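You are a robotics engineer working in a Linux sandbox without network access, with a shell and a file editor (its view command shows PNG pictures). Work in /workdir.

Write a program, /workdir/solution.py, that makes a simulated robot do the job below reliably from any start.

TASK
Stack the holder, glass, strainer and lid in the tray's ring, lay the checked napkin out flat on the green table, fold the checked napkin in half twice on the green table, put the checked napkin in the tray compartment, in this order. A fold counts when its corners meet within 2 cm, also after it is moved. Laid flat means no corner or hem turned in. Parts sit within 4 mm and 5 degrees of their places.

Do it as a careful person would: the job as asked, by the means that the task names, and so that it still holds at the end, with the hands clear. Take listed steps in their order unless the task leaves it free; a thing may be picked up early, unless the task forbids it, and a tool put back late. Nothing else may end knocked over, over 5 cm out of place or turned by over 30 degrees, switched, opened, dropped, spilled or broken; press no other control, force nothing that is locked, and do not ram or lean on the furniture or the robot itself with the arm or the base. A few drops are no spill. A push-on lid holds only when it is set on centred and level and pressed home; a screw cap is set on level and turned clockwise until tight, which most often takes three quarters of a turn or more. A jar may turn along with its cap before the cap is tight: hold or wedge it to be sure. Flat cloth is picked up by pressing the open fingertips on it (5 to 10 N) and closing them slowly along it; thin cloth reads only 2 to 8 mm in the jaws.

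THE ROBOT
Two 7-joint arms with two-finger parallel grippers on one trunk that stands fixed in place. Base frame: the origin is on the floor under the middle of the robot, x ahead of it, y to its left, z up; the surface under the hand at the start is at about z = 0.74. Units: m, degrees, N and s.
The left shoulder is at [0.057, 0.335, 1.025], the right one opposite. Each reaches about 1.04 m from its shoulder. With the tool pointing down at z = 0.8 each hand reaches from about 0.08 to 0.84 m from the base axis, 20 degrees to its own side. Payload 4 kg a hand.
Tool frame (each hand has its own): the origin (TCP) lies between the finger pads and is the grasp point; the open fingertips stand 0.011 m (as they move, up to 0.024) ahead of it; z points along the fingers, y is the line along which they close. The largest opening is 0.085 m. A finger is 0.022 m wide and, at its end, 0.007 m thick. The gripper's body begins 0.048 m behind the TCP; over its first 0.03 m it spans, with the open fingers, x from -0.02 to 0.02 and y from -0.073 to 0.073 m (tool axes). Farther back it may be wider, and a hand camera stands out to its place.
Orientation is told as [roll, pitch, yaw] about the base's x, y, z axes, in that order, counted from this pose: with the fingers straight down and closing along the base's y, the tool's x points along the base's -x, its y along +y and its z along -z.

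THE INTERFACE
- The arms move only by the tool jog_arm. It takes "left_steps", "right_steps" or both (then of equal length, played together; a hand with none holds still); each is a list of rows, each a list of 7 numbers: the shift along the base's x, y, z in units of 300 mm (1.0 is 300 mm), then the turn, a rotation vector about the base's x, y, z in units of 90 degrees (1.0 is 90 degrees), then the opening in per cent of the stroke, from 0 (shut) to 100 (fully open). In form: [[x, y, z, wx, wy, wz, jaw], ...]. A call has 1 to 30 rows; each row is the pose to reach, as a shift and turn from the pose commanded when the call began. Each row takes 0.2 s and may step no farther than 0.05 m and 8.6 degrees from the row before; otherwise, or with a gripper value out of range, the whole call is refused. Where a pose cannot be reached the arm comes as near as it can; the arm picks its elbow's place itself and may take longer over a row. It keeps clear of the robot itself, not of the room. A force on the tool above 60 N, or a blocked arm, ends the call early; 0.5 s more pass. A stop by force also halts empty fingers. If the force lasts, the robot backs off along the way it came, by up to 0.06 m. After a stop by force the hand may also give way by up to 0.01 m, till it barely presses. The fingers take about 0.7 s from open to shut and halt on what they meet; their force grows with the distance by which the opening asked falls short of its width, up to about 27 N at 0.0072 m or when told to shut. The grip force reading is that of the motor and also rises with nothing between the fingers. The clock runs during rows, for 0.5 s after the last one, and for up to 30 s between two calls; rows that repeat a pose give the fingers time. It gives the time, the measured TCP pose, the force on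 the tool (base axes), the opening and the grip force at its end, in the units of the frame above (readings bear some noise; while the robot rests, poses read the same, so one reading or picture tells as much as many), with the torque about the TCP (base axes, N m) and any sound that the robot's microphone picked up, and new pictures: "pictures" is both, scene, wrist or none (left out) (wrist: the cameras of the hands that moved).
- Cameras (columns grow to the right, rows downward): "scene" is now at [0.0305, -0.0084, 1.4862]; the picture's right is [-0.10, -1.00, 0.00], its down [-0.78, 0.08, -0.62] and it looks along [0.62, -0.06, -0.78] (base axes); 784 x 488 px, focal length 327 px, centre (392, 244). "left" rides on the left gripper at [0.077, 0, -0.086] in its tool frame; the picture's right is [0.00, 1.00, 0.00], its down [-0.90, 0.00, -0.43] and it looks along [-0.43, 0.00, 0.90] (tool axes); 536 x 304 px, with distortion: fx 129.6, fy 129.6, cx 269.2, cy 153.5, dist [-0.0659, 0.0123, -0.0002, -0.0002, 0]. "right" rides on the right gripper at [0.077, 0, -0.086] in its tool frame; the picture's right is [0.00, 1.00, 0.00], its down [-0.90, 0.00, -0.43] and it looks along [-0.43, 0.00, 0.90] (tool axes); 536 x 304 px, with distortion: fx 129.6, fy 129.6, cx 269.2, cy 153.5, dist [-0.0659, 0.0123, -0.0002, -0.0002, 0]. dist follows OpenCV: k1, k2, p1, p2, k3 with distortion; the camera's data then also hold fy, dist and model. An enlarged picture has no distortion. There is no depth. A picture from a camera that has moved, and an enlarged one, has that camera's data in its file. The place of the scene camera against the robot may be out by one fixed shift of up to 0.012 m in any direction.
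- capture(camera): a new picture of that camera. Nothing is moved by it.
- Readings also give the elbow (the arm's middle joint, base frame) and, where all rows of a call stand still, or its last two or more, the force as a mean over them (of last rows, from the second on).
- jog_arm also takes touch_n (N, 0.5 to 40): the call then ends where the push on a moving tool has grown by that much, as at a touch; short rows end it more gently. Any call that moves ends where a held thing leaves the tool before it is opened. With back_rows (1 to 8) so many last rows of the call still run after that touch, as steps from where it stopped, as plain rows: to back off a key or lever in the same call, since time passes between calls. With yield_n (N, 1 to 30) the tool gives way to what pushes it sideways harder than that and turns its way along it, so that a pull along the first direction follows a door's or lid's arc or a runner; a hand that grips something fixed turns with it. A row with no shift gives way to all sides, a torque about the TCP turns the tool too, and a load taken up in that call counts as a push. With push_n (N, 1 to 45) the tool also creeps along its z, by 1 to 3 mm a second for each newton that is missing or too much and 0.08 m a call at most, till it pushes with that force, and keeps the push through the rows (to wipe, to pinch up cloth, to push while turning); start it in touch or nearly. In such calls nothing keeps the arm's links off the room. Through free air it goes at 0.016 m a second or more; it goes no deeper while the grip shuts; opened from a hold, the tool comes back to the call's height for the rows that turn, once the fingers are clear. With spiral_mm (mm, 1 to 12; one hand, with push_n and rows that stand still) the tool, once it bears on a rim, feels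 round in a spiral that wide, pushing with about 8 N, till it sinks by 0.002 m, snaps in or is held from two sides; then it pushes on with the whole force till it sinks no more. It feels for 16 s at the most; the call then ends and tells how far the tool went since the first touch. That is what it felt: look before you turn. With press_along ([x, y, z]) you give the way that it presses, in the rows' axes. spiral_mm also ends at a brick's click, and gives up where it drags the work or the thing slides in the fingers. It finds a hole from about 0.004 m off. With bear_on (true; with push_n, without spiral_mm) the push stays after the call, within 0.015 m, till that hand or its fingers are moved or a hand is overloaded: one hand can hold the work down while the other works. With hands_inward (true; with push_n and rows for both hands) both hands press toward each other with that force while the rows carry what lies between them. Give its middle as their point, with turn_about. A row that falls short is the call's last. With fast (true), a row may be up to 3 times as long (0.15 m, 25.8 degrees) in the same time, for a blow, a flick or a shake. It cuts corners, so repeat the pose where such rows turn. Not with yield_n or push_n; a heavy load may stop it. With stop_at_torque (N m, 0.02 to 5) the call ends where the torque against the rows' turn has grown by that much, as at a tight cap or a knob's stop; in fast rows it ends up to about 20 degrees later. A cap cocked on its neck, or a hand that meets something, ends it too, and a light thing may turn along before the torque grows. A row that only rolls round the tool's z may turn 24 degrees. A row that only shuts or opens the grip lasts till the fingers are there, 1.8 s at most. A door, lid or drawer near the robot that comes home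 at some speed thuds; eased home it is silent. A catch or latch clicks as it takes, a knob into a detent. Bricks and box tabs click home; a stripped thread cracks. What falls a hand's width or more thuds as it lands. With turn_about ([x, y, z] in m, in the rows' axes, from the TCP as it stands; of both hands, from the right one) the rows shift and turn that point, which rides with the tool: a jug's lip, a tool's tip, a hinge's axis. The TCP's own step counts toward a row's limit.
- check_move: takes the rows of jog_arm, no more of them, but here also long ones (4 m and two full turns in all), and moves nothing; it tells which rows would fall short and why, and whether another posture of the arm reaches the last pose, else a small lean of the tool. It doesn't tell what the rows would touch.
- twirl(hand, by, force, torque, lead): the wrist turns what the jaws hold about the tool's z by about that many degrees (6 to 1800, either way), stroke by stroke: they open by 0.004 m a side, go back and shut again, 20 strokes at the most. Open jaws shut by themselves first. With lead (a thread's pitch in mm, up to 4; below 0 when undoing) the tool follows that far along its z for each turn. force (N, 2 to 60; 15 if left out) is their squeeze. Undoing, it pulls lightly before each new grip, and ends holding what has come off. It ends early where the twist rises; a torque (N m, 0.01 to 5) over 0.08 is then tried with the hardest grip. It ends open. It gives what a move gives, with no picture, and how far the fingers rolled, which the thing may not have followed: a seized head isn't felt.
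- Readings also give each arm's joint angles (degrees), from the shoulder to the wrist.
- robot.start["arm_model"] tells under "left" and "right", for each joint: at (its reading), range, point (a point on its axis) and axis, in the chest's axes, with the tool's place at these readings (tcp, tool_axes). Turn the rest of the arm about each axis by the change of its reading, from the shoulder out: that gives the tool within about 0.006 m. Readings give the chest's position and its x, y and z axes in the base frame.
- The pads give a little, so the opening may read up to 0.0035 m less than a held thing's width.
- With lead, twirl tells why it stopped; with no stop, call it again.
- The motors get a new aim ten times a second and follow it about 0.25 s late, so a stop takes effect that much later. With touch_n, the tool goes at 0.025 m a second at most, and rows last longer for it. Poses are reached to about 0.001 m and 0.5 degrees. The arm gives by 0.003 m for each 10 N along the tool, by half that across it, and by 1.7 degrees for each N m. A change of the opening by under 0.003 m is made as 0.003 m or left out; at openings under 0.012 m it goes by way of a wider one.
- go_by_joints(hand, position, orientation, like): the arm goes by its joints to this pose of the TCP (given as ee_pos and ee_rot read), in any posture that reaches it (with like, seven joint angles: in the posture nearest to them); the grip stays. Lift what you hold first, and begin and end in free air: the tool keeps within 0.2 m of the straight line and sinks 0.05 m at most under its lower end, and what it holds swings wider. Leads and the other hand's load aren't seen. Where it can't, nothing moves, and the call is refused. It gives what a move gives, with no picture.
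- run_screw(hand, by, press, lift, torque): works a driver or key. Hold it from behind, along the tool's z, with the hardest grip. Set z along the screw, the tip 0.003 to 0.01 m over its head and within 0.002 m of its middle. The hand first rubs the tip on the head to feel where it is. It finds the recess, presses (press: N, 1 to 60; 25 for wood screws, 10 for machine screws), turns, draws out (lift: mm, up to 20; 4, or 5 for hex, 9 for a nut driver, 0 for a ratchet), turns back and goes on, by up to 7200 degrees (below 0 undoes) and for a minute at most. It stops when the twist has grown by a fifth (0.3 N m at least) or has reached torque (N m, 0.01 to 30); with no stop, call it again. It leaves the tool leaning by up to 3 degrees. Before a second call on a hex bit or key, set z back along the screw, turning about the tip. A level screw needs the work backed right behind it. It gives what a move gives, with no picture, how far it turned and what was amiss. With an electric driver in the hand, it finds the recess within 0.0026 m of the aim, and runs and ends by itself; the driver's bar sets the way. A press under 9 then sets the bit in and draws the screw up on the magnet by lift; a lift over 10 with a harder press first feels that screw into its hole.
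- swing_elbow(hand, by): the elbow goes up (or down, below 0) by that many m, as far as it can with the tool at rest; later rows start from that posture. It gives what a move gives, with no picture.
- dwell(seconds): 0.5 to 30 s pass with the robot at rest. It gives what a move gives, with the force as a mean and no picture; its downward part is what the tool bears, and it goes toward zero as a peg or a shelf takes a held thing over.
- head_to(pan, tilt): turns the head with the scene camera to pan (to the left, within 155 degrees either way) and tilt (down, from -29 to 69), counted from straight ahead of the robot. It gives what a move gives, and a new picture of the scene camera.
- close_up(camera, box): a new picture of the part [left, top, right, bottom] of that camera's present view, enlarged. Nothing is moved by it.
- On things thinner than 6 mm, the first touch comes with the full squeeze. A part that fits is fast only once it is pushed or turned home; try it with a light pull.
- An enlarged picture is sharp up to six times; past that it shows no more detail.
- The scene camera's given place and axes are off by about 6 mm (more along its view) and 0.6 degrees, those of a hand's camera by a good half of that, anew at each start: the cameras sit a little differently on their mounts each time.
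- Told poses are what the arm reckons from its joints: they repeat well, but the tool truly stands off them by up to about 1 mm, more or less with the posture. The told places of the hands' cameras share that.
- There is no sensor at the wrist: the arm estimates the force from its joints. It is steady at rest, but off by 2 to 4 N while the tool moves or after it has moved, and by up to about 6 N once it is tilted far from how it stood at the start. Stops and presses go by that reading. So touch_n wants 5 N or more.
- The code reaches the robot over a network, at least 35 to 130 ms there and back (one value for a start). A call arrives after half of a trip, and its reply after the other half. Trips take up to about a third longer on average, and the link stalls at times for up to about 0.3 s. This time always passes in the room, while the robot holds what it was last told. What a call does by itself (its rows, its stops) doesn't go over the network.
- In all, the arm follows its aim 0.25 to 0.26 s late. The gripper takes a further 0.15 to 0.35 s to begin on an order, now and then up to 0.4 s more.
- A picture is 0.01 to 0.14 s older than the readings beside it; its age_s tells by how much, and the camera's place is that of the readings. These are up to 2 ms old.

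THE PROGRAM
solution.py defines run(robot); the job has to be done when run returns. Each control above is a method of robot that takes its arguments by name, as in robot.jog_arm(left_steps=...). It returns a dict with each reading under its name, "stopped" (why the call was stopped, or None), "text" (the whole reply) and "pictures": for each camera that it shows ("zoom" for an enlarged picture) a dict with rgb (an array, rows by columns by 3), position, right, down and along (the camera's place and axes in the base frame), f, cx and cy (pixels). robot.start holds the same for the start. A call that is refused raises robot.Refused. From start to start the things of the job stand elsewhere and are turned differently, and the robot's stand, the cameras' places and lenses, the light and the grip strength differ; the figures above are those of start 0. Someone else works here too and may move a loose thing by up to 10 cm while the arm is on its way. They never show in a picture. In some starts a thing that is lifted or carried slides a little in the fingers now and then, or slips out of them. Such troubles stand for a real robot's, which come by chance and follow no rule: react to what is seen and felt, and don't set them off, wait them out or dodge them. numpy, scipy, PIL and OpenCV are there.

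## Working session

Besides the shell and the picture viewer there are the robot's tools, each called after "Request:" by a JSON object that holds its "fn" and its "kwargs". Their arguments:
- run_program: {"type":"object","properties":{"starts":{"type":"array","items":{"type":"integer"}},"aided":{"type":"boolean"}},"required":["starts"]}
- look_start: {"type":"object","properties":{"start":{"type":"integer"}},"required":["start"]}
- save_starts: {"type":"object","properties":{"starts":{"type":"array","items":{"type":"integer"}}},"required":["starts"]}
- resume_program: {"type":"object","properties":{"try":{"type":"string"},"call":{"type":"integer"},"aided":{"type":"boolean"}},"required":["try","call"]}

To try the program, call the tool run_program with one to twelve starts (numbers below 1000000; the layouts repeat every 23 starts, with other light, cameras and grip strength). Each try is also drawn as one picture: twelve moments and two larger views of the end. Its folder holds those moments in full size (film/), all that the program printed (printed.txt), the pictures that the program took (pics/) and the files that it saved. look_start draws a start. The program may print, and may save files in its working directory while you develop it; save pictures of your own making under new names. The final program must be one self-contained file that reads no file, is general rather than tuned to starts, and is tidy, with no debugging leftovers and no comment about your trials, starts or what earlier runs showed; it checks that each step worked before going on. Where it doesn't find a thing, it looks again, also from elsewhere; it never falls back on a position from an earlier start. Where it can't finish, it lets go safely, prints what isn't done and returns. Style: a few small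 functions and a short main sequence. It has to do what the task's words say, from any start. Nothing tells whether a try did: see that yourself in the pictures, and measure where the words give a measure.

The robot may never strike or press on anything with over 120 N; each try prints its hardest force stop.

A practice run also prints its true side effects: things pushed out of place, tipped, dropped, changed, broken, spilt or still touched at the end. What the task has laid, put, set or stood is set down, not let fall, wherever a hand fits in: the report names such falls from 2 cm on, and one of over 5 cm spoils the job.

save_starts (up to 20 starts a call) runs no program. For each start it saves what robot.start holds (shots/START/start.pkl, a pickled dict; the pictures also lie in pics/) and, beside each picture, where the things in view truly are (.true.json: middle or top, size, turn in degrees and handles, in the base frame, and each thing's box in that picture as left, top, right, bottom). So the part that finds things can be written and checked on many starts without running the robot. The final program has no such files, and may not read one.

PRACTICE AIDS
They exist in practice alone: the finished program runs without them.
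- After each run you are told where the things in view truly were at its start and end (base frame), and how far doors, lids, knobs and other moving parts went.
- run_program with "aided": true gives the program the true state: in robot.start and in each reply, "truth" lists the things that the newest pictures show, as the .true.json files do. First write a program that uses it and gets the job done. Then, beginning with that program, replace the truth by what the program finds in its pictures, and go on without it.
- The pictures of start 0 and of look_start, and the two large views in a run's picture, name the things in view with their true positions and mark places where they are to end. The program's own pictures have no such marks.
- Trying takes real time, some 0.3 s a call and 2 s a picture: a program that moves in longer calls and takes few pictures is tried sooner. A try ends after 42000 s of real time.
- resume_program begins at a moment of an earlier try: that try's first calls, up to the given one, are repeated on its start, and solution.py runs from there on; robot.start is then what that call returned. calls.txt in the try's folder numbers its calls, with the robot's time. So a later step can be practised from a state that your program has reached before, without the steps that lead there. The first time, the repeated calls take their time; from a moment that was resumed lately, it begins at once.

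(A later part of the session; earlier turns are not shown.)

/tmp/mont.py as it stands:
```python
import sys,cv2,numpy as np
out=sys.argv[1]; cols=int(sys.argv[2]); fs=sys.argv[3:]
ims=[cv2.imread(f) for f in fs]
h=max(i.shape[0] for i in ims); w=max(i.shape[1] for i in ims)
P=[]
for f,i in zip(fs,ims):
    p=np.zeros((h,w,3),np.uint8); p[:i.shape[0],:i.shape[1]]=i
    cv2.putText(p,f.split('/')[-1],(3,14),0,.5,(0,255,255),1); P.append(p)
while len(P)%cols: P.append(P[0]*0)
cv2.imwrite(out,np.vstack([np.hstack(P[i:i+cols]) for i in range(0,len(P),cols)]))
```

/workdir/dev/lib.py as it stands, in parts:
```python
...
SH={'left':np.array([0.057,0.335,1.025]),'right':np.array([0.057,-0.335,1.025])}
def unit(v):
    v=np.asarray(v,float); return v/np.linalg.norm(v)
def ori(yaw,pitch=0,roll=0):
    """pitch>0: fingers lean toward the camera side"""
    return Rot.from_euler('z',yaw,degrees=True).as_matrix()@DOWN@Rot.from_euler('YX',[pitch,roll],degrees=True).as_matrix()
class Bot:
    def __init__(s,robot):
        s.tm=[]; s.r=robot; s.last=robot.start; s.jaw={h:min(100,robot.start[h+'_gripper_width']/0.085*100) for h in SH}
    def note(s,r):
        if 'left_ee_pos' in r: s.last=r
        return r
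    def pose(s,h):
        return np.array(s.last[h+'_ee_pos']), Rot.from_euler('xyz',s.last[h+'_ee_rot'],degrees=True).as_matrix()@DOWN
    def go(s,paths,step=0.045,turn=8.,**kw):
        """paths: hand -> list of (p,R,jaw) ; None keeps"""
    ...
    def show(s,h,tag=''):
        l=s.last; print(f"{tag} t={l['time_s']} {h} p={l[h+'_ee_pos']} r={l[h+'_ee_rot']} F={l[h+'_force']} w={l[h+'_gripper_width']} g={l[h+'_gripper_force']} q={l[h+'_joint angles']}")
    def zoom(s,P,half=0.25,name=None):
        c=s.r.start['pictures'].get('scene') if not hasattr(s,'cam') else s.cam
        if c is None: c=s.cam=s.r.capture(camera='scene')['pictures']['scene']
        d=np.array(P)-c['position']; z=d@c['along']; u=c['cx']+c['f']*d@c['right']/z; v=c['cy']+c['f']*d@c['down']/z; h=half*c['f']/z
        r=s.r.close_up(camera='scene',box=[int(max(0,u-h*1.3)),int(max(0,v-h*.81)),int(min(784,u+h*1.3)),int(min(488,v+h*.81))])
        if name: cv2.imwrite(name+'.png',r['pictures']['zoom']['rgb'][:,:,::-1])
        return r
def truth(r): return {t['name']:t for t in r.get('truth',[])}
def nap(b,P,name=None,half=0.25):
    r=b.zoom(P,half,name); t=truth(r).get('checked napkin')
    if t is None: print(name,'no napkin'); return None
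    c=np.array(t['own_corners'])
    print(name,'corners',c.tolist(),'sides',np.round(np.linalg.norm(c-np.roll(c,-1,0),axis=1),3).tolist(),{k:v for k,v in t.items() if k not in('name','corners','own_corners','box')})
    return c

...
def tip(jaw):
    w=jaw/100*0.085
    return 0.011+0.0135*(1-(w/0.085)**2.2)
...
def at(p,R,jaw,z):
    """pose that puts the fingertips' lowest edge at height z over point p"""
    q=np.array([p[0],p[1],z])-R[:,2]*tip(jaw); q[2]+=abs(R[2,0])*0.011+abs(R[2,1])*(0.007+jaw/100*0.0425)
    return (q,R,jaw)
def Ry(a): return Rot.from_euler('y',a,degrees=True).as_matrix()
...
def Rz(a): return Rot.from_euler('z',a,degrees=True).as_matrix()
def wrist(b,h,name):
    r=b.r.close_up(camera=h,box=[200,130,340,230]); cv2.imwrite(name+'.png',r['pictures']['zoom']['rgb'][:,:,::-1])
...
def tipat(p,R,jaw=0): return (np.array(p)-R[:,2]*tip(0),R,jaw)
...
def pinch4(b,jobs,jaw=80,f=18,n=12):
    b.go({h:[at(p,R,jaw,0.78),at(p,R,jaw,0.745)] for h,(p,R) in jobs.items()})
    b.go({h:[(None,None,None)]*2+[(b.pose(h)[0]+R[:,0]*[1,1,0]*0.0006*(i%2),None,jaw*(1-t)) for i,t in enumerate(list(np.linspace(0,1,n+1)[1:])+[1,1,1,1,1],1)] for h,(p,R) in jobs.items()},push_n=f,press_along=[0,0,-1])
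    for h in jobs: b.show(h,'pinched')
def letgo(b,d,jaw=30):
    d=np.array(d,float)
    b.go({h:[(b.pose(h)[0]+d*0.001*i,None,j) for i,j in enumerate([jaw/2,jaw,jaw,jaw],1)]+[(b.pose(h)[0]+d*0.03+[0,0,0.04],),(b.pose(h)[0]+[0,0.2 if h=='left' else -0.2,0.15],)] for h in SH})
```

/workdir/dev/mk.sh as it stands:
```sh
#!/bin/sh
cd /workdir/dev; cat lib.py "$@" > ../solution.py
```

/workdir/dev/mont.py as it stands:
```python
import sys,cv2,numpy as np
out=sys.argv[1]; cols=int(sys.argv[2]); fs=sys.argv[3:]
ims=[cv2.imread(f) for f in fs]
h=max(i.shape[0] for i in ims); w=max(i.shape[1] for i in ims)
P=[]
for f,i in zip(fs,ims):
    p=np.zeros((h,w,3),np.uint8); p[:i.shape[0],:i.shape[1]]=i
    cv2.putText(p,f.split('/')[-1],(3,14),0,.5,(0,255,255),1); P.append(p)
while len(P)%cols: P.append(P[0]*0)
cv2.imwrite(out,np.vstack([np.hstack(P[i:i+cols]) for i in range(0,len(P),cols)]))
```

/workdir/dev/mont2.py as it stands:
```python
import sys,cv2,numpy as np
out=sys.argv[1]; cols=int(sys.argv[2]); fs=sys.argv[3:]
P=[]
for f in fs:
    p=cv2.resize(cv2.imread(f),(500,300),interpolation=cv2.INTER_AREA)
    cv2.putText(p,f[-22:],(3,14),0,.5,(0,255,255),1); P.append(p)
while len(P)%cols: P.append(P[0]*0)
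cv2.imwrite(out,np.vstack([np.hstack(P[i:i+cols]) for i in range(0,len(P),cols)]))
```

View /tmp/m.png

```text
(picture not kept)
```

```bash
cd /workdir/dev
cat > e9.py <<'E'
def run(robot):
    b=Bot(robot); t0=time.time()
    C=np.array([0.5,-0.217,0.74])
    P={'left':np.array([0.428,-0.217,.74]),'right':np.array([0.532,-0.217,.74])}; R={'left':ori(-180,38),'right':ori(-180,0)}
    b.go({'left':[([0.40,-0.05,0.87],R['left'],80),at(P['left'],R['left'],80,0.79)],'right':[([0.58,-0.35,0.87],R['right'],80),at(P['right'],R['right'],80,0.79)]})
    pinch4(b,{h:(P[h],R[h]) for h in P},f=12)
    wrist(b,'left','l0'); wrist(b,'right','r0'); nap(b,C)
    M=(P['left']+P['right'])/2
    def path(pts): return {h:[tipat(M+Rz(a)@(P[h]-M)+[x,0,z],Rz(a)@R[h]) for x,z,a in pts] for h in P}
    b.go(path([(0,0.03,0),(0,0.16,0)]),step=0.03)
    c=nap(b,C+[0,0,.08],'a'); wrist(b,'left','l1'); wrist(b,'right','r1'); b.show('left'); b.show('right')
    if np.ptp(c[:,0])>0.04: print(b.tm); return
    b.go(path([(0.14,0.16,-90),(0.10,0.12,-90),(-0.03,0.014,-90)]),step=0.03)
    nap(b,C,'b'); wrist(b,'left','l2'); wrist(b,'right','r2')
    letgo(b,[-1,0,0])
    nap(b,C,'c')
    print('real',time.time()-t0,b.tm)
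E
./mk.sh e9.py
```

```text
(no output)
```

Request:
{"fn": "resume_program", "kwargs": {"try": "009_start3", "call": 27, "aided": true}}

```text
start 3: the program ran to its end; ended at 73 s after 11 calls; force stops 0; side effects: tea napkin is still touched; picture: runs/013_start3/film.png
truly, at the start (base frame, m): glass holder middle [0.725, 0.345, 0.781], turned -28.0 degrees; tea glass middle [0.616, 0.324, 0.795], turned -86.0 degrees; tea strainer middle [0.533, 0.319, 0.783], turned -86.0 degrees; strainer lid middle [0.447, 0.345, 0.766], turned 120.0 degrees; checked napkin middle [0.639, -0.208, 0.752], its own corners [[0.576, -0.089, 0.74], [0.441, -0.213, 0.741], [0.714, -0.323, 0.741], [0.837, -0.195, 0.741]], 56% lying open; green table top [0.715, 0.01, 0.74], turned -90.0 degrees; tray compartment top [0.528, 0.095, 0.746], turned -90.0 degrees; narrow board middle [0.588, 0.322, 0.746], turned -86.0 degrees; tea tray middle [0.58, 0.095, 0.75], turned -90.0 degrees
truly, at the end (base frame, m): glass holder middle [0.725, 0.345, 0.781], turned -28.0 degrees; tea glass middle [0.616, 0.324, 0.795], turned -86.0 degrees; tea strainer middle [0.533, 0.319, 0.783], turned -86.0 degrees; strainer lid middle [0.447, 0.345, 0.766], turned 120.0 degrees; checked napkin middle [0.485, -0.212, 0.838], its own corners [[0.521, -0.199, 0.743], [0.557, -0.215, 0.765], [0.564, -0.214, 0.767], [0.558, -0.204, 0.764]], 7% lying open; green table top [0.715, 0.01, 0.74], turned -90.0 degrees; tray compartment top [0.528, 0.095, 0.746], turned -90.0 degrees; tea tray middle [0.58, 0.095, 0.75], turned -90.0 degrees
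pinched t=70.3 left p=[0.4185, -0.2194, 0.7666] r=[0.3, 38.6, -179.9] F=[0.9, 0.2, 12.1] w=0.0028 g=19.6 q=[90.0, 62.5, 32.4, 79.4, 16.3, 33.0, -89.4]
pinched t=70.3 right p=[0.5343, -0.2181, 0.766] r=[0.1, 0.5, 179.8] F=[-1.7, -3.6, 14.4] w=0.0024 g=44.0 q=[12.6, 44.5, -0.9, 98.1, 1.5, 36.9, -14.7]
None corners [[0.545, -0.075, 0.746], [0.558, -0.343, 0.741], [0.565, -0.346, 0.741], [0.564, -0.09, 0.741]] sides [0.268, 0.008, 0.256, 0.025] {'centre': [0.49, -0.216, 0.744], 'top_z': 0.775, 'lies_open': 0.43}
a corners [[0.521, -0.206, 0.743], [0.556, -0.225, 0.766], [0.564, -0.225, 0.766], [0.558, -0.212, 0.764]] sides [0.046, 0.008, 0.014, 0.043] {'centre': [0.485, -0.214, 0.838], 'top_z': 0.92, 'lies_open': 0.07}
 t=72.5 left p=[0.4121, -0.2146, 0.9132] r=[-0.3, 37.5, 179.8] F=[1.0, 0.6, 2.3] w=0.0028 g=19.3 q=[89.5, 47.8, 31.2, 76.3, 16.9, 47.9, -80.0]
 t=72.5 right p=[0.5295, -0.2161, 0.9164] r=[-0.4, -0.5, 179.8] F=[-0.3, -1.0, -2.8] w=0.0024 g=44.0 q=[12.0, 30.8, -1.9, 89.9, 0.6, 59.7, -14.1]
[(16, 6.5, 25.3), (2, 1.8, 18.1), (19, 9.8, 191.2), (6, 2.2, 36.6)]
```

```bash
cd /workdir/runs/013_start3; python3 ../../dev/mont2.py /tmp/m.png 3 $(ls l?.png r?.png ?.png); tail -3 calls.txt
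```

```text
36 72.5 s close_up
37 72.6 s close_up
38 72.7 s close_up
```

View /tmp/m.png

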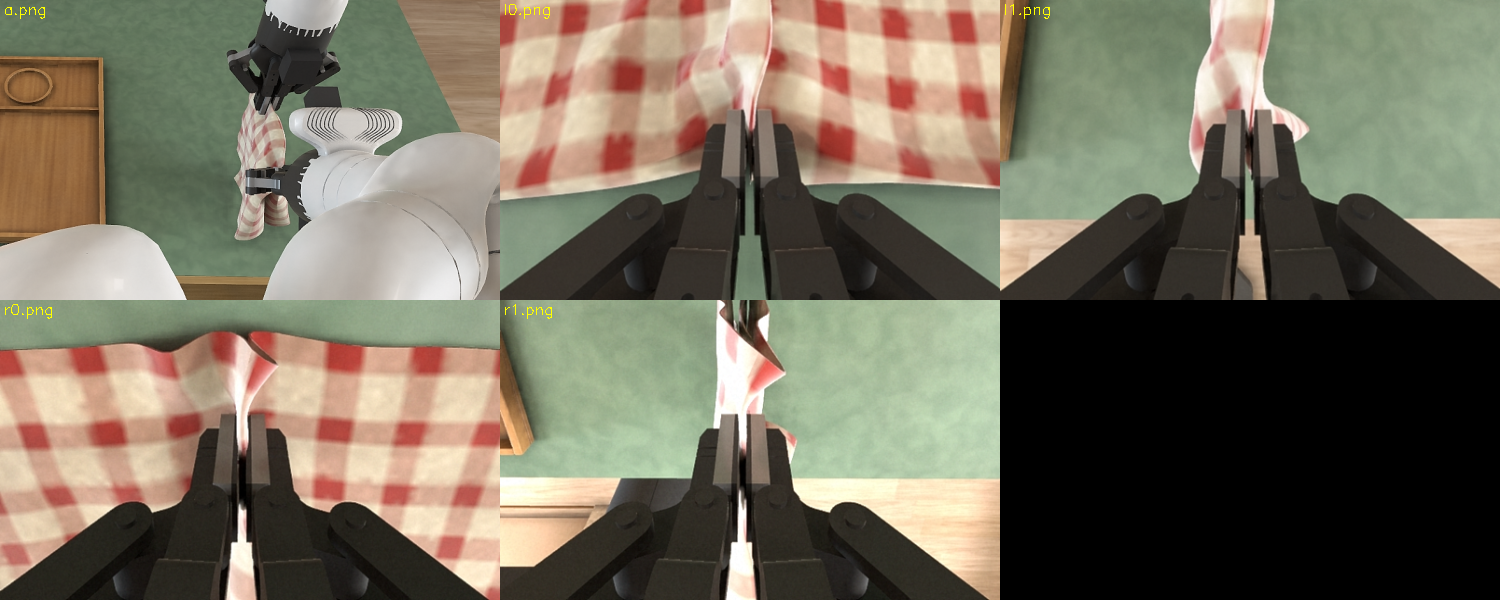

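```bash
cd /workdir/dev
cat >> lib.py <<'E'
def pinch5(b,jobs,f=8,n=8):
    # jobs: h->(p,R,jaw,shift)
    b.go({h:[at(p,R,jaw,0.77),at(p,R,jaw,0.744)] for h,(p,R,jaw,s) in jobs.items()})
    b.go({h:[(None,None,None)]*2+[(b.pose(h)[0]+np.array(s)*t+R[:,0]*[1,1,0]*0.0015*(i%2),None,jaw*(1-t)) for i,t in enumerate(list(np.linspace(0,1,n+1)[1:])+[1,1,1,1],1)] for h,(p,R,jaw,s) in jobs.items()},push_n=f,press_along=[0,0,-1])
    for h in jobs: b.show(h,'pinched')
E
cat > e10.py <<'E'
def run(robot):
    b=Bot(robot); t0=time.time()
    C=np.array([0.5,-0.217,0.74])
    P={'left':np.array([0.428,-0.217,.74]),'right':np.array([0.549,-0.217,.74])}; R={'left':ori(-180,38),'right':Ry(5)@ori(-270,0)}
    b.go({'left':[([0.40,-0.05,0.87],R['left'],50),at(P['left'],R['left'],50,0.79)],'right':[([0.58,-0.35,0.87],R['right'],55),at(P['right'],R['right'],55,0.79)]})
    pinch5(b,{'left':(P['left'],R['left'],50,[0,0,0]),'right':(P['right'],R['right'],55,[-0.0234,0,0])})
    P['right']=P['right']+[-0.0234+0.008,0,0.005]
    wrist(b,'left','l0'); wrist(b,'right','r0'); nap(b,C)
    M=(P['left']+P['right'])/2*[1,1,0]
    def path(pts): return {h:[tipat(M+Rz(a)@(P[h]-M)+[x,0,z],Rz(a)@R[h]) for x,z,a in pts] for h in P}
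    b.go(path([(0,0.03,0),(0,0.17,0)]),step=0.03)
    c=nap(b,C+[0,0,.08],'a'); wrist(b,'left','l1'); wrist(b,'right','r1'); b.show('left'); b.show('right')
    if np.ptp(c[:,0])>0.03: print(b.tm); return
    b.go(path([(0.14,0.17,-60),(0.10,0.13,-60),(-0.03,0.014,-60)]),step=0.03)
    nap(b,C,'b'); wrist(b,'left','l2'); wrist(b,'right','r2')
    letgo(b,[-1,0,0])
    nap(b,C,'c')
    print('real',time.time()-t0,b.tm)
E
./mk.sh e10.py
```

```text
(no output)
```

Request:
{"fn": "resume_program", "kwargs": {"try": "009_start3", "call": 27, "aided": true}}

```text
start 3: the program ran to its end; ended at 65 s after 11 calls; force stops 0; side effects: tea napkin is still touched; picture: runs/014_start3/film.png
truly, at the start (base frame, m): glass holder middle [0.725, 0.345, 0.781], turned -28.0 degrees; tea glass middle [0.616, 0.324, 0.795], turned -86.0 degrees; tea strainer middle [0.533, 0.319, 0.783], turned -86.0 degrees; strainer lid middle [0.447, 0.345, 0.766], turned 120.0 degrees; checked napkin middle [0.639, -0.208, 0.752], its own corners [[0.576, -0.089, 0.74], [0.441, -0.213, 0.741], [0.714, -0.323, 0.741], [0.837, -0.195, 0.741]], 56% lying open; green table top [0.715, 0.01, 0.74], turned -90.0 degrees; tray compartment top [0.528, 0.095, 0.746], turned -90.0 degrees; narrow board middle [0.588, 0.322, 0.746], turned -86.0 degrees; tea tray middle [0.58, 0.095, 0.75], turned -90.0 degrees
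truly, at the end (base frame, m): glass holder middle [0.725, 0.345, 0.781], turned -28.0 degrees; tea glass middle [0.616, 0.324, 0.795], turned -86.0 degrees; tea strainer middle [0.533, 0.319, 0.783], turned -86.0 degrees; strainer lid middle [0.447, 0.345, 0.766], turned 120.0 degrees; checked napkin middle [0.466, -0.22, 0.833], its own corners [[0.524, -0.235, 0.742], [0.393, -0.27, 0.741], [0.563, -0.207, 0.819], [0.566, -0.209, 0.817]], 19% lying open; green table top [0.715, 0.01, 0.74], turned -90.0 degrees; tray compartment top [0.528, 0.095, 0.746], turned -90.0 degrees; tea tray middle [0.58, 0.095, 0.75], turned -90.0 degrees
pinched t=62.4 left p=[0.4155, -0.2175, 0.7672] r=[0.2, 38.5, -179.8] F=[0.8, 1.7, 7.8] w=0.0052 g=12.1 q=[90.4, 62.2, 32.4, 79.9, 16.6, 33.0, -89.8]
pinched t=62.4 right p=[0.5309, -0.218, 0.7658] r=[4.7, -0.1, 89.8] F=[1.6, 0.2, 6.8] w=0.0068 g=35.9 q=[22.7, 47.2, 16.6, 93.7, -18.2, 46.5, -87.7]
None corners [[0.542, -0.061, 0.744], [0.545, -0.363, 0.741], [0.551, -0.368, 0.741], [0.555, -0.073, 0.741]] sides [0.302, 0.008, 0.295, 0.018] {'centre': [0.48, -0.217, 0.744], 'top_z': 0.767, 'lies_open': 0.43}
a corners [[0.524, -0.235, 0.742], [0.393, -0.27, 0.741], [0.558, -0.21, 0.818], [0.567, -0.216, 0.82]] sides [0.136, 0.192, 0.011, 0.091] {'centre': [0.466, -0.221, 0.833], 'top_z': 0.935, 'lies_open': 0.2}
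 t=64.6 left p=[0.4122, -0.2158, 0.9248] r=[-0.1, 37.6, -179.9] F=[0.7, 0.3, 2.3] w=0.0016 g=43.9 q=[89.3, 47.0, 31.0, 75.4, 17.1, 49.3, -79.7]
 t=64.6 right p=[0.5327, -0.2169, 0.9358] r=[5.3, 0.0, 90.4] F=[-1.9, -0.7, -0.5] w=0.002 g=15.4 q=[25.2, 33.7, 20.8, 82.7, -12.6, 71.1, -92.0]
[(16, 5.9, 19.0), (2, 0.9, 6.6), (14, 3.4, 53.9), (7, 2.2, 35.5)]
```

```bash
cd /workdir/runs/014_start3; python3 ../../dev/mont2.py /tmp/m.png 3 $(ls l?.png r?.png ?.png); tail -3 calls.txt
```

```text
36 64.7 s close_up
37 64.8 s close_up
38 64.8 s close_up
```

View /tmp/m.png

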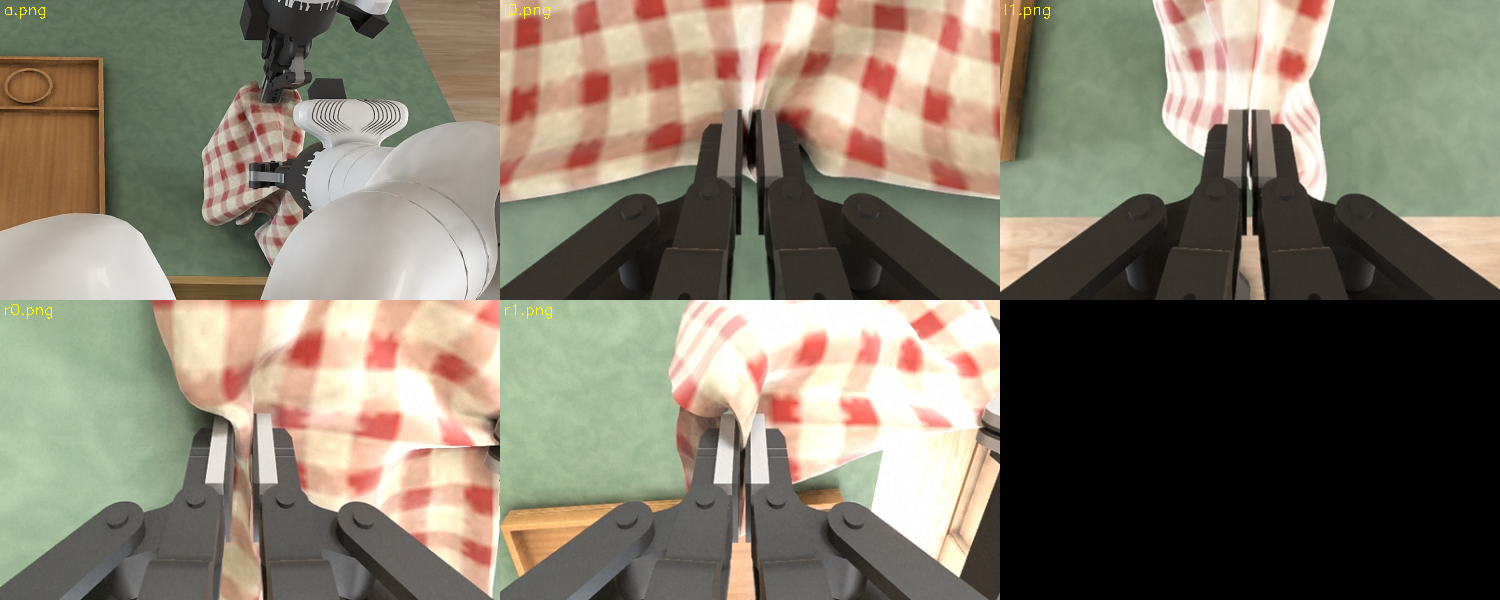

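```bash
cd /workdir/dev
cat >> lib.py <<'E'
def rays(c,uv):
    uv=np.asarray(uv,float); return c['along']+((uv[...,:1]-c['cx'])*c['right']+(uv[...,1:]-c['cy'])*c['down'])/c['f']
def onplane(c,uv,z):
    d=rays(c,uv); return c['position']+d*((z-c['position'][2])/d[...,2:])
def project(c,P):
    d=np.asarray(P)-c['position']; z=d@c['along']; return np.stack([c['cx']+c['f']*(d@c['right'])/z,c['cy']+c['f']*(d@c['down'])/z],-1)
def outline(b,C,name=None):
    r=b.zoom(C,0.27,name); c=r['pictures']['zoom']; T=truth(r)['checked napkin']; tc=np.array(T['own_corners'])
    print(name,'corners',tc.tolist(),'sides',np.round(np.linalg.norm(tc-np.roll(tc,-1,0),axis=1),3).tolist(),'diag',np.round(np.linalg.norm(tc[:2]-tc[2:],axis=1),3),T['top_z'],T['lies_open'])
    im=cv2.GaussianBlur(c['rgb'].astype(np.float32),(0,0),0.8)+4; a=np.log(im[...,0]/im[...,1]); a-=np.percentile(a,25)
    m=cv2.morphologyEx((a>0.17).astype(np.uint8),cv2.MORPH_OPEN,np.ones((3,3)))
    u=project(c,T['centre'])
    cs=[k for k in cv2.findContours(m,cv2.RETR_EXTERNAL,cv2.CHAIN_APPROX_NONE)[0] if cv2.pointPolygonTest(k,(float(u[0]),float(u[1])),False)>0]
    return onplane(c,cs[0][:,0],0.741)+b.off,tc
def quad(o):
    box=cv2.boxPoints(cv2.minAreaRect(o[:,:2].astype(np.float32))); m=box.mean(0); Q=[]
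    for p in box:
        d=unit(unit(p-box[np.argsort(np.linalg.norm(box-p,axis=1))[1]])+unit(p-box[np.argsort(np.linalg.norm(box-p,axis=1))[2]]))
        Q.append(o[np.argmax(o[:,:2]@d)])
    return np.array(Q)
def across(o,M,u):
    """outline points where line M+t*u crosses it (low, high)"""
    n=np.array([-u[1],u[0],0]); s=o[np.abs((o-M)@n)<0.015]; t=(s-M)@u
    return M+u*np.median(t[t<0]), M+u*np.median(t[t>0])
def head(v): return np.degrees(np.arctan2(v[1],v[0]))
def dirv(a): return np.array([np.cos(np.radians(a)),np.sin(np.radians(a)),0])
def reach(h,p,R):
    """lean R about the tip p toward feasibility"""
    for a in range(0,50):
        d=unit((p-SH[h])*[1,1,0]); Q=Rot.from_rotvec(np.cross(d,[0,0,1])*np.radians(a)).as_matrix()@R
        if np.linalg.norm(p-Q[:,2]*0.334-SH[h])<0.70: break
    return Q
def edgeat(p,R,jaw,z):
    """lowest fingertip edge over p"""
    s=-np.sign(R[2,0]) if abs(R[2,0])>0.03 else 0
    return (np.array([p[0],p[1],z])-R[:,2]*tip(jaw)-s*R[:,0]*0.011,R,jaw)
def pinch6(b,jobs,f=8,n=7):
    # jobs: h->(p,R,jaw,shift)
    b.go({h:[edgeat(p,R,jaw,0.775),edgeat(p,R,jaw,0.744)] for h,(p,R,jaw,s) in jobs.items()})
    def drift(R,jaw,t): return R[:,2]*[1,1,0]*(tip(jaw)-tip(jaw*(1-t)))
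    b.go({h:[(None,None,None)]*2+[(b.pose(h)[0]+np.array(s)*t+drift(R,jaw,t)+R[:,0]*[1,1,0]*0.0015*(i%2-.5),None,jaw*(1-t)) for i,t in enumerate(list(np.linspace(0,1,n+1)[1:])+[1,1],1)] for h,(p,R,jaw,s) in jobs.items()},push_n=f,press_along=[0,0,-1])
    for k in range(3):
        w=[b.last[h+'_gripper_width'] for h in jobs]
        b.note(b.r.dwell(seconds=0.5))
        if all(abs(b.last[h+'_gripper_width']-x)<0.0003 for h,x in zip(jobs,w)): break
    for h in jobs: b.show(h,'pinched')
def carry(b,ref,pts,step=0.035):
    """ref: h->(tip,R); pts: (mid xy, z, u heading)"""
    M=(ref['left'][0]+ref['right'][0])/2; a0=head(ref['right'][0]-ref['left'][0]); P={}
    for h,(p,R) in ref.items():
        P[h]=[]
        for m,z,a in pts:
            q=np.array([m[0],m[1],0.74+z])+Rz(a-a0)@(p-M)*[1,1,0]; P[h].append(tipat(q,reach(h,q,Rz(a-a0)@R)))
    b.go(P,step=step)
def held(b): return {h:(b.pose(h)[0]+b.pose(h)[1][:,2]*tip(0),b.pose(h)[1]) for h in SH}
def hanglay(b,end,a,tag,jaw=30,z0=0.0):
    ref=held(b); M=(ref['left'][0]+ref['right'][0])/2; a0=head(ref['right'][0]-ref['left'][0]); n=dirv(a+90)
    carry(b,ref,[(M,0.03,a0),(M,0.175,a0)])
    nap(b,M+[0,0,.08],tag+'h'); b.show('left'); b.show('right')
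    carry(b,ref,[(end+n*0.19,0.175+z0,a),(end+n*0.155,0.14+z0,a),(end+n*0.08,0.08+z0,a),(end,0.012+z0,a)])
    b.show('left'); b.show('right')
    letgo(b,-n,jaw)
E
cat > e11.py <<'E'
def run(robot):
    b=Bot(robot); t0=time.time(); b.off=0
    C=np.array([0.56,-0.2,0.74])
    o,tc=outline(b,C,'flat'); Q=quad(o); Q=np.array([Q[np.argmin(np.linalg.norm(Q-t,axis=1))] for t in tc]); b.off=(tc-Q).mean(0)*[1,1,0]; print('off',b.off,tc-Q); o=o+b.off; c=Q+b.off
    ml=(c[0]+c[3])/2; mr=(c[1]+c[2])/2; u=unit((mr-ml)*[1,1,0]); n=dirv(head(u)+90); a=head(n)
    L,R=across(o,(ml+mr)/2+n*0.008,u)
    RL=ori(-270+a,10); RR=ori(-270+a,-10)
    b.go({'left':[([0.55,0.0,0.85],RL,42)],'right':[([0.5,-0.38,0.85],RR,42)]})
    pinch6(b,{'left':(L+u*0.006,RL,42,[0,0,0]),'right':(R-u*0.006,RR,42,[0,0,0])})
    hanglay(b,np.array([0.375+0.04+0.06,-0.023-0.04-0.15,0.74]),-110,'f1')
    outline(b,C,'f1')
    print('real',time.time()-t0,b.tm,b.off.tolist())
E
./mk.sh e11.py
```

```text
(no output)
```

Request:
{"fn": "resume_program", "kwargs": {"try": "006_start3", "call": 12, "aided": true}}

```text
start 3: the program ran to its end; ended at 41 s after 11 calls; force stops 0; side effects: none; picture: runs/015_start3/film.png
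truly, at the start (base frame, m): glass holder middle [0.725, 0.345, 0.781], turned -28.0 degrees; tea glass middle [0.616, 0.324, 0.795], turned -86.0 degrees; tea strainer middle [0.533, 0.319, 0.783], turned -86.0 degrees; strainer lid middle [0.447, 0.345, 0.766], turned 120.0 degrees; checked napkin middle [0.639, -0.208, 0.752], its own corners [[0.576, -0.089, 0.74], [0.441, -0.213, 0.741], [0.714, -0.323, 0.741], [0.837, -0.195, 0.741]], 56% lying open; green table top [0.715, 0.01, 0.74], turned -90.0 degrees; tray compartment top [0.528, 0.095, 0.746], turned -90.0 degrees; narrow board middle [0.588, 0.322, 0.746], turned -86.0 degrees; tea tray middle [0.58, 0.095, 0.75], turned -90.0 degrees
truly, at the end (base frame, m): glass holder middle [0.725, 0.345, 0.781], turned -28.0 degrees; tea glass middle [0.616, 0.324, 0.795], turned -86.0 degrees; tea strainer middle [0.533, 0.319, 0.783], turned -86.0 degrees; strainer lid middle [0.447, 0.345, 0.766], turned 120.0 degrees; checked napkin middle [0.54, -0.23, 0.742], its own corners [[0.66, -0.096, 0.748], [0.573, -0.397, 0.741], [0.539, -0.406, 0.741], [0.662, -0.112, 0.742]], 52% lying open; green table top [0.715, 0.01, 0.74], turned -90.0 degrees; tray compartment top [0.528, 0.095, 0.746], turned -90.0 degrees; tea tray middle [0.58, 0.095, 0.75], turned -90.0 degrees; narrow board middle [0.588, 0.322, 0.746], turned -86.0 degrees
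flat corners [[0.417, -0.037, 0.741], [0.401, -0.35, 0.741], [0.713, -0.36, 0.741], [0.72, -0.048, 0.741]] sides [0.313, 0.312, 0.312, 0.303] diag [0.438 0.439] 0.753 0.96
off [0.0138639 0.0026481 0.       ] [[ 0.01266055  0.00531709  0.        ]
 [ 0.01159664  0.00134335  0.        ]
 [ 0.01494237 -0.0001436   0.        ]
 [ 0.01625604  0.00407554  0.        ]]
pinched t=32.6 left p=[0.5751, -0.0671, 0.7667] r=[-0.3, 10.0, 88.0] F=[0.8, -0.8, 9.0] w=0.0016 g=44.1 q=[28.0, 59.2, -12.2, 65.0, 2.7, 50.8, 56.6]
pinched t=32.6 right p=[0.5685, -0.3447, 0.7676] r=[-0.4, -10.2, 88.2] F=[-0.2, 0.4, 8.9] w=0.004 g=12.8 q=[-0.8, 47.1, 11.7, 93.3, -27.2, 44.5, -62.6]
f1h corners [[0.571, -0.033, 0.771], [0.54, -0.339, 0.748], [0.555, -0.362, 0.78], [0.582, -0.049, 0.767]] sides [0.308, 0.042, 0.314, 0.02] {'centre': [0.567, -0.2, 0.836], 'top_z': 0.919, 'lies_open': 0.13}
 t=34.4 left p=[0.5741, -0.0662, 0.9351] r=[0.0, 9.9, 88.1] F=[-0.2, -1.3, 0.6] w=0.0016 g=43.5 q=[28.0, 48.8, -13.5, 54.0, 2.1, 72.4, 54.9]
 t=34.4 right p=[0.5648, -0.3453, 0.9337] r=[0.3, -10.2, 88.0] F=[-2.6, -0.2, -1.2] w=0.0016 g=43.5 q=[2.2, 33.1, 16.7, 84.2, -20.7, 67.4, -71.2]
 t=37.7 left p=[0.5229, -0.0825, 0.7753] r=[-0.7, 9.9, 69.4] F=[0.7, -1.4, 3.4] w=0.0016 g=44.2 q=[28.6, 56.7, -17.1, 70.4, 6.4, 50.6, 68.8]
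 t=37.7 right p=[0.4277, -0.3438, 0.7766] r=[-0.8, -10.2, 69.4] F=[-1.3, -0.3, 1.9] w=0.0016 g=44.1 q=[-4.0, 34.0, 9.0, 124.9, -39.4, 24.0, -62.8]
f1 corners [[0.66, -0.096, 0.748], [0.573, -0.397, 0.741], [0.539, -0.406, 0.741], [0.662, -0.112, 0.742]] sides [0.313, 0.035, 0.319, 0.017] diag [0.333 0.299] 0.761 0.52
real 222.20021867752075 [(12, 4.4, 18.7), (4, 1.5, 8.0), (11, 3.2, 51.4), (6, 1.8, 28.1), (13, 3.3, 57.1), (12, 3.5, 34.2)] [0.013863898551238388, 0.00264809579023627, 0.0]
```

```bash
cd /workdir/runs/015_start3; python3 ../../dev/mont.py /tmp/m.png 2 f1h.png f1.png; tail -3 calls.txt
```

```text
21 37.7 s jog_arm
22 41.2 s jog_arm
23 41.3 s close_up
```

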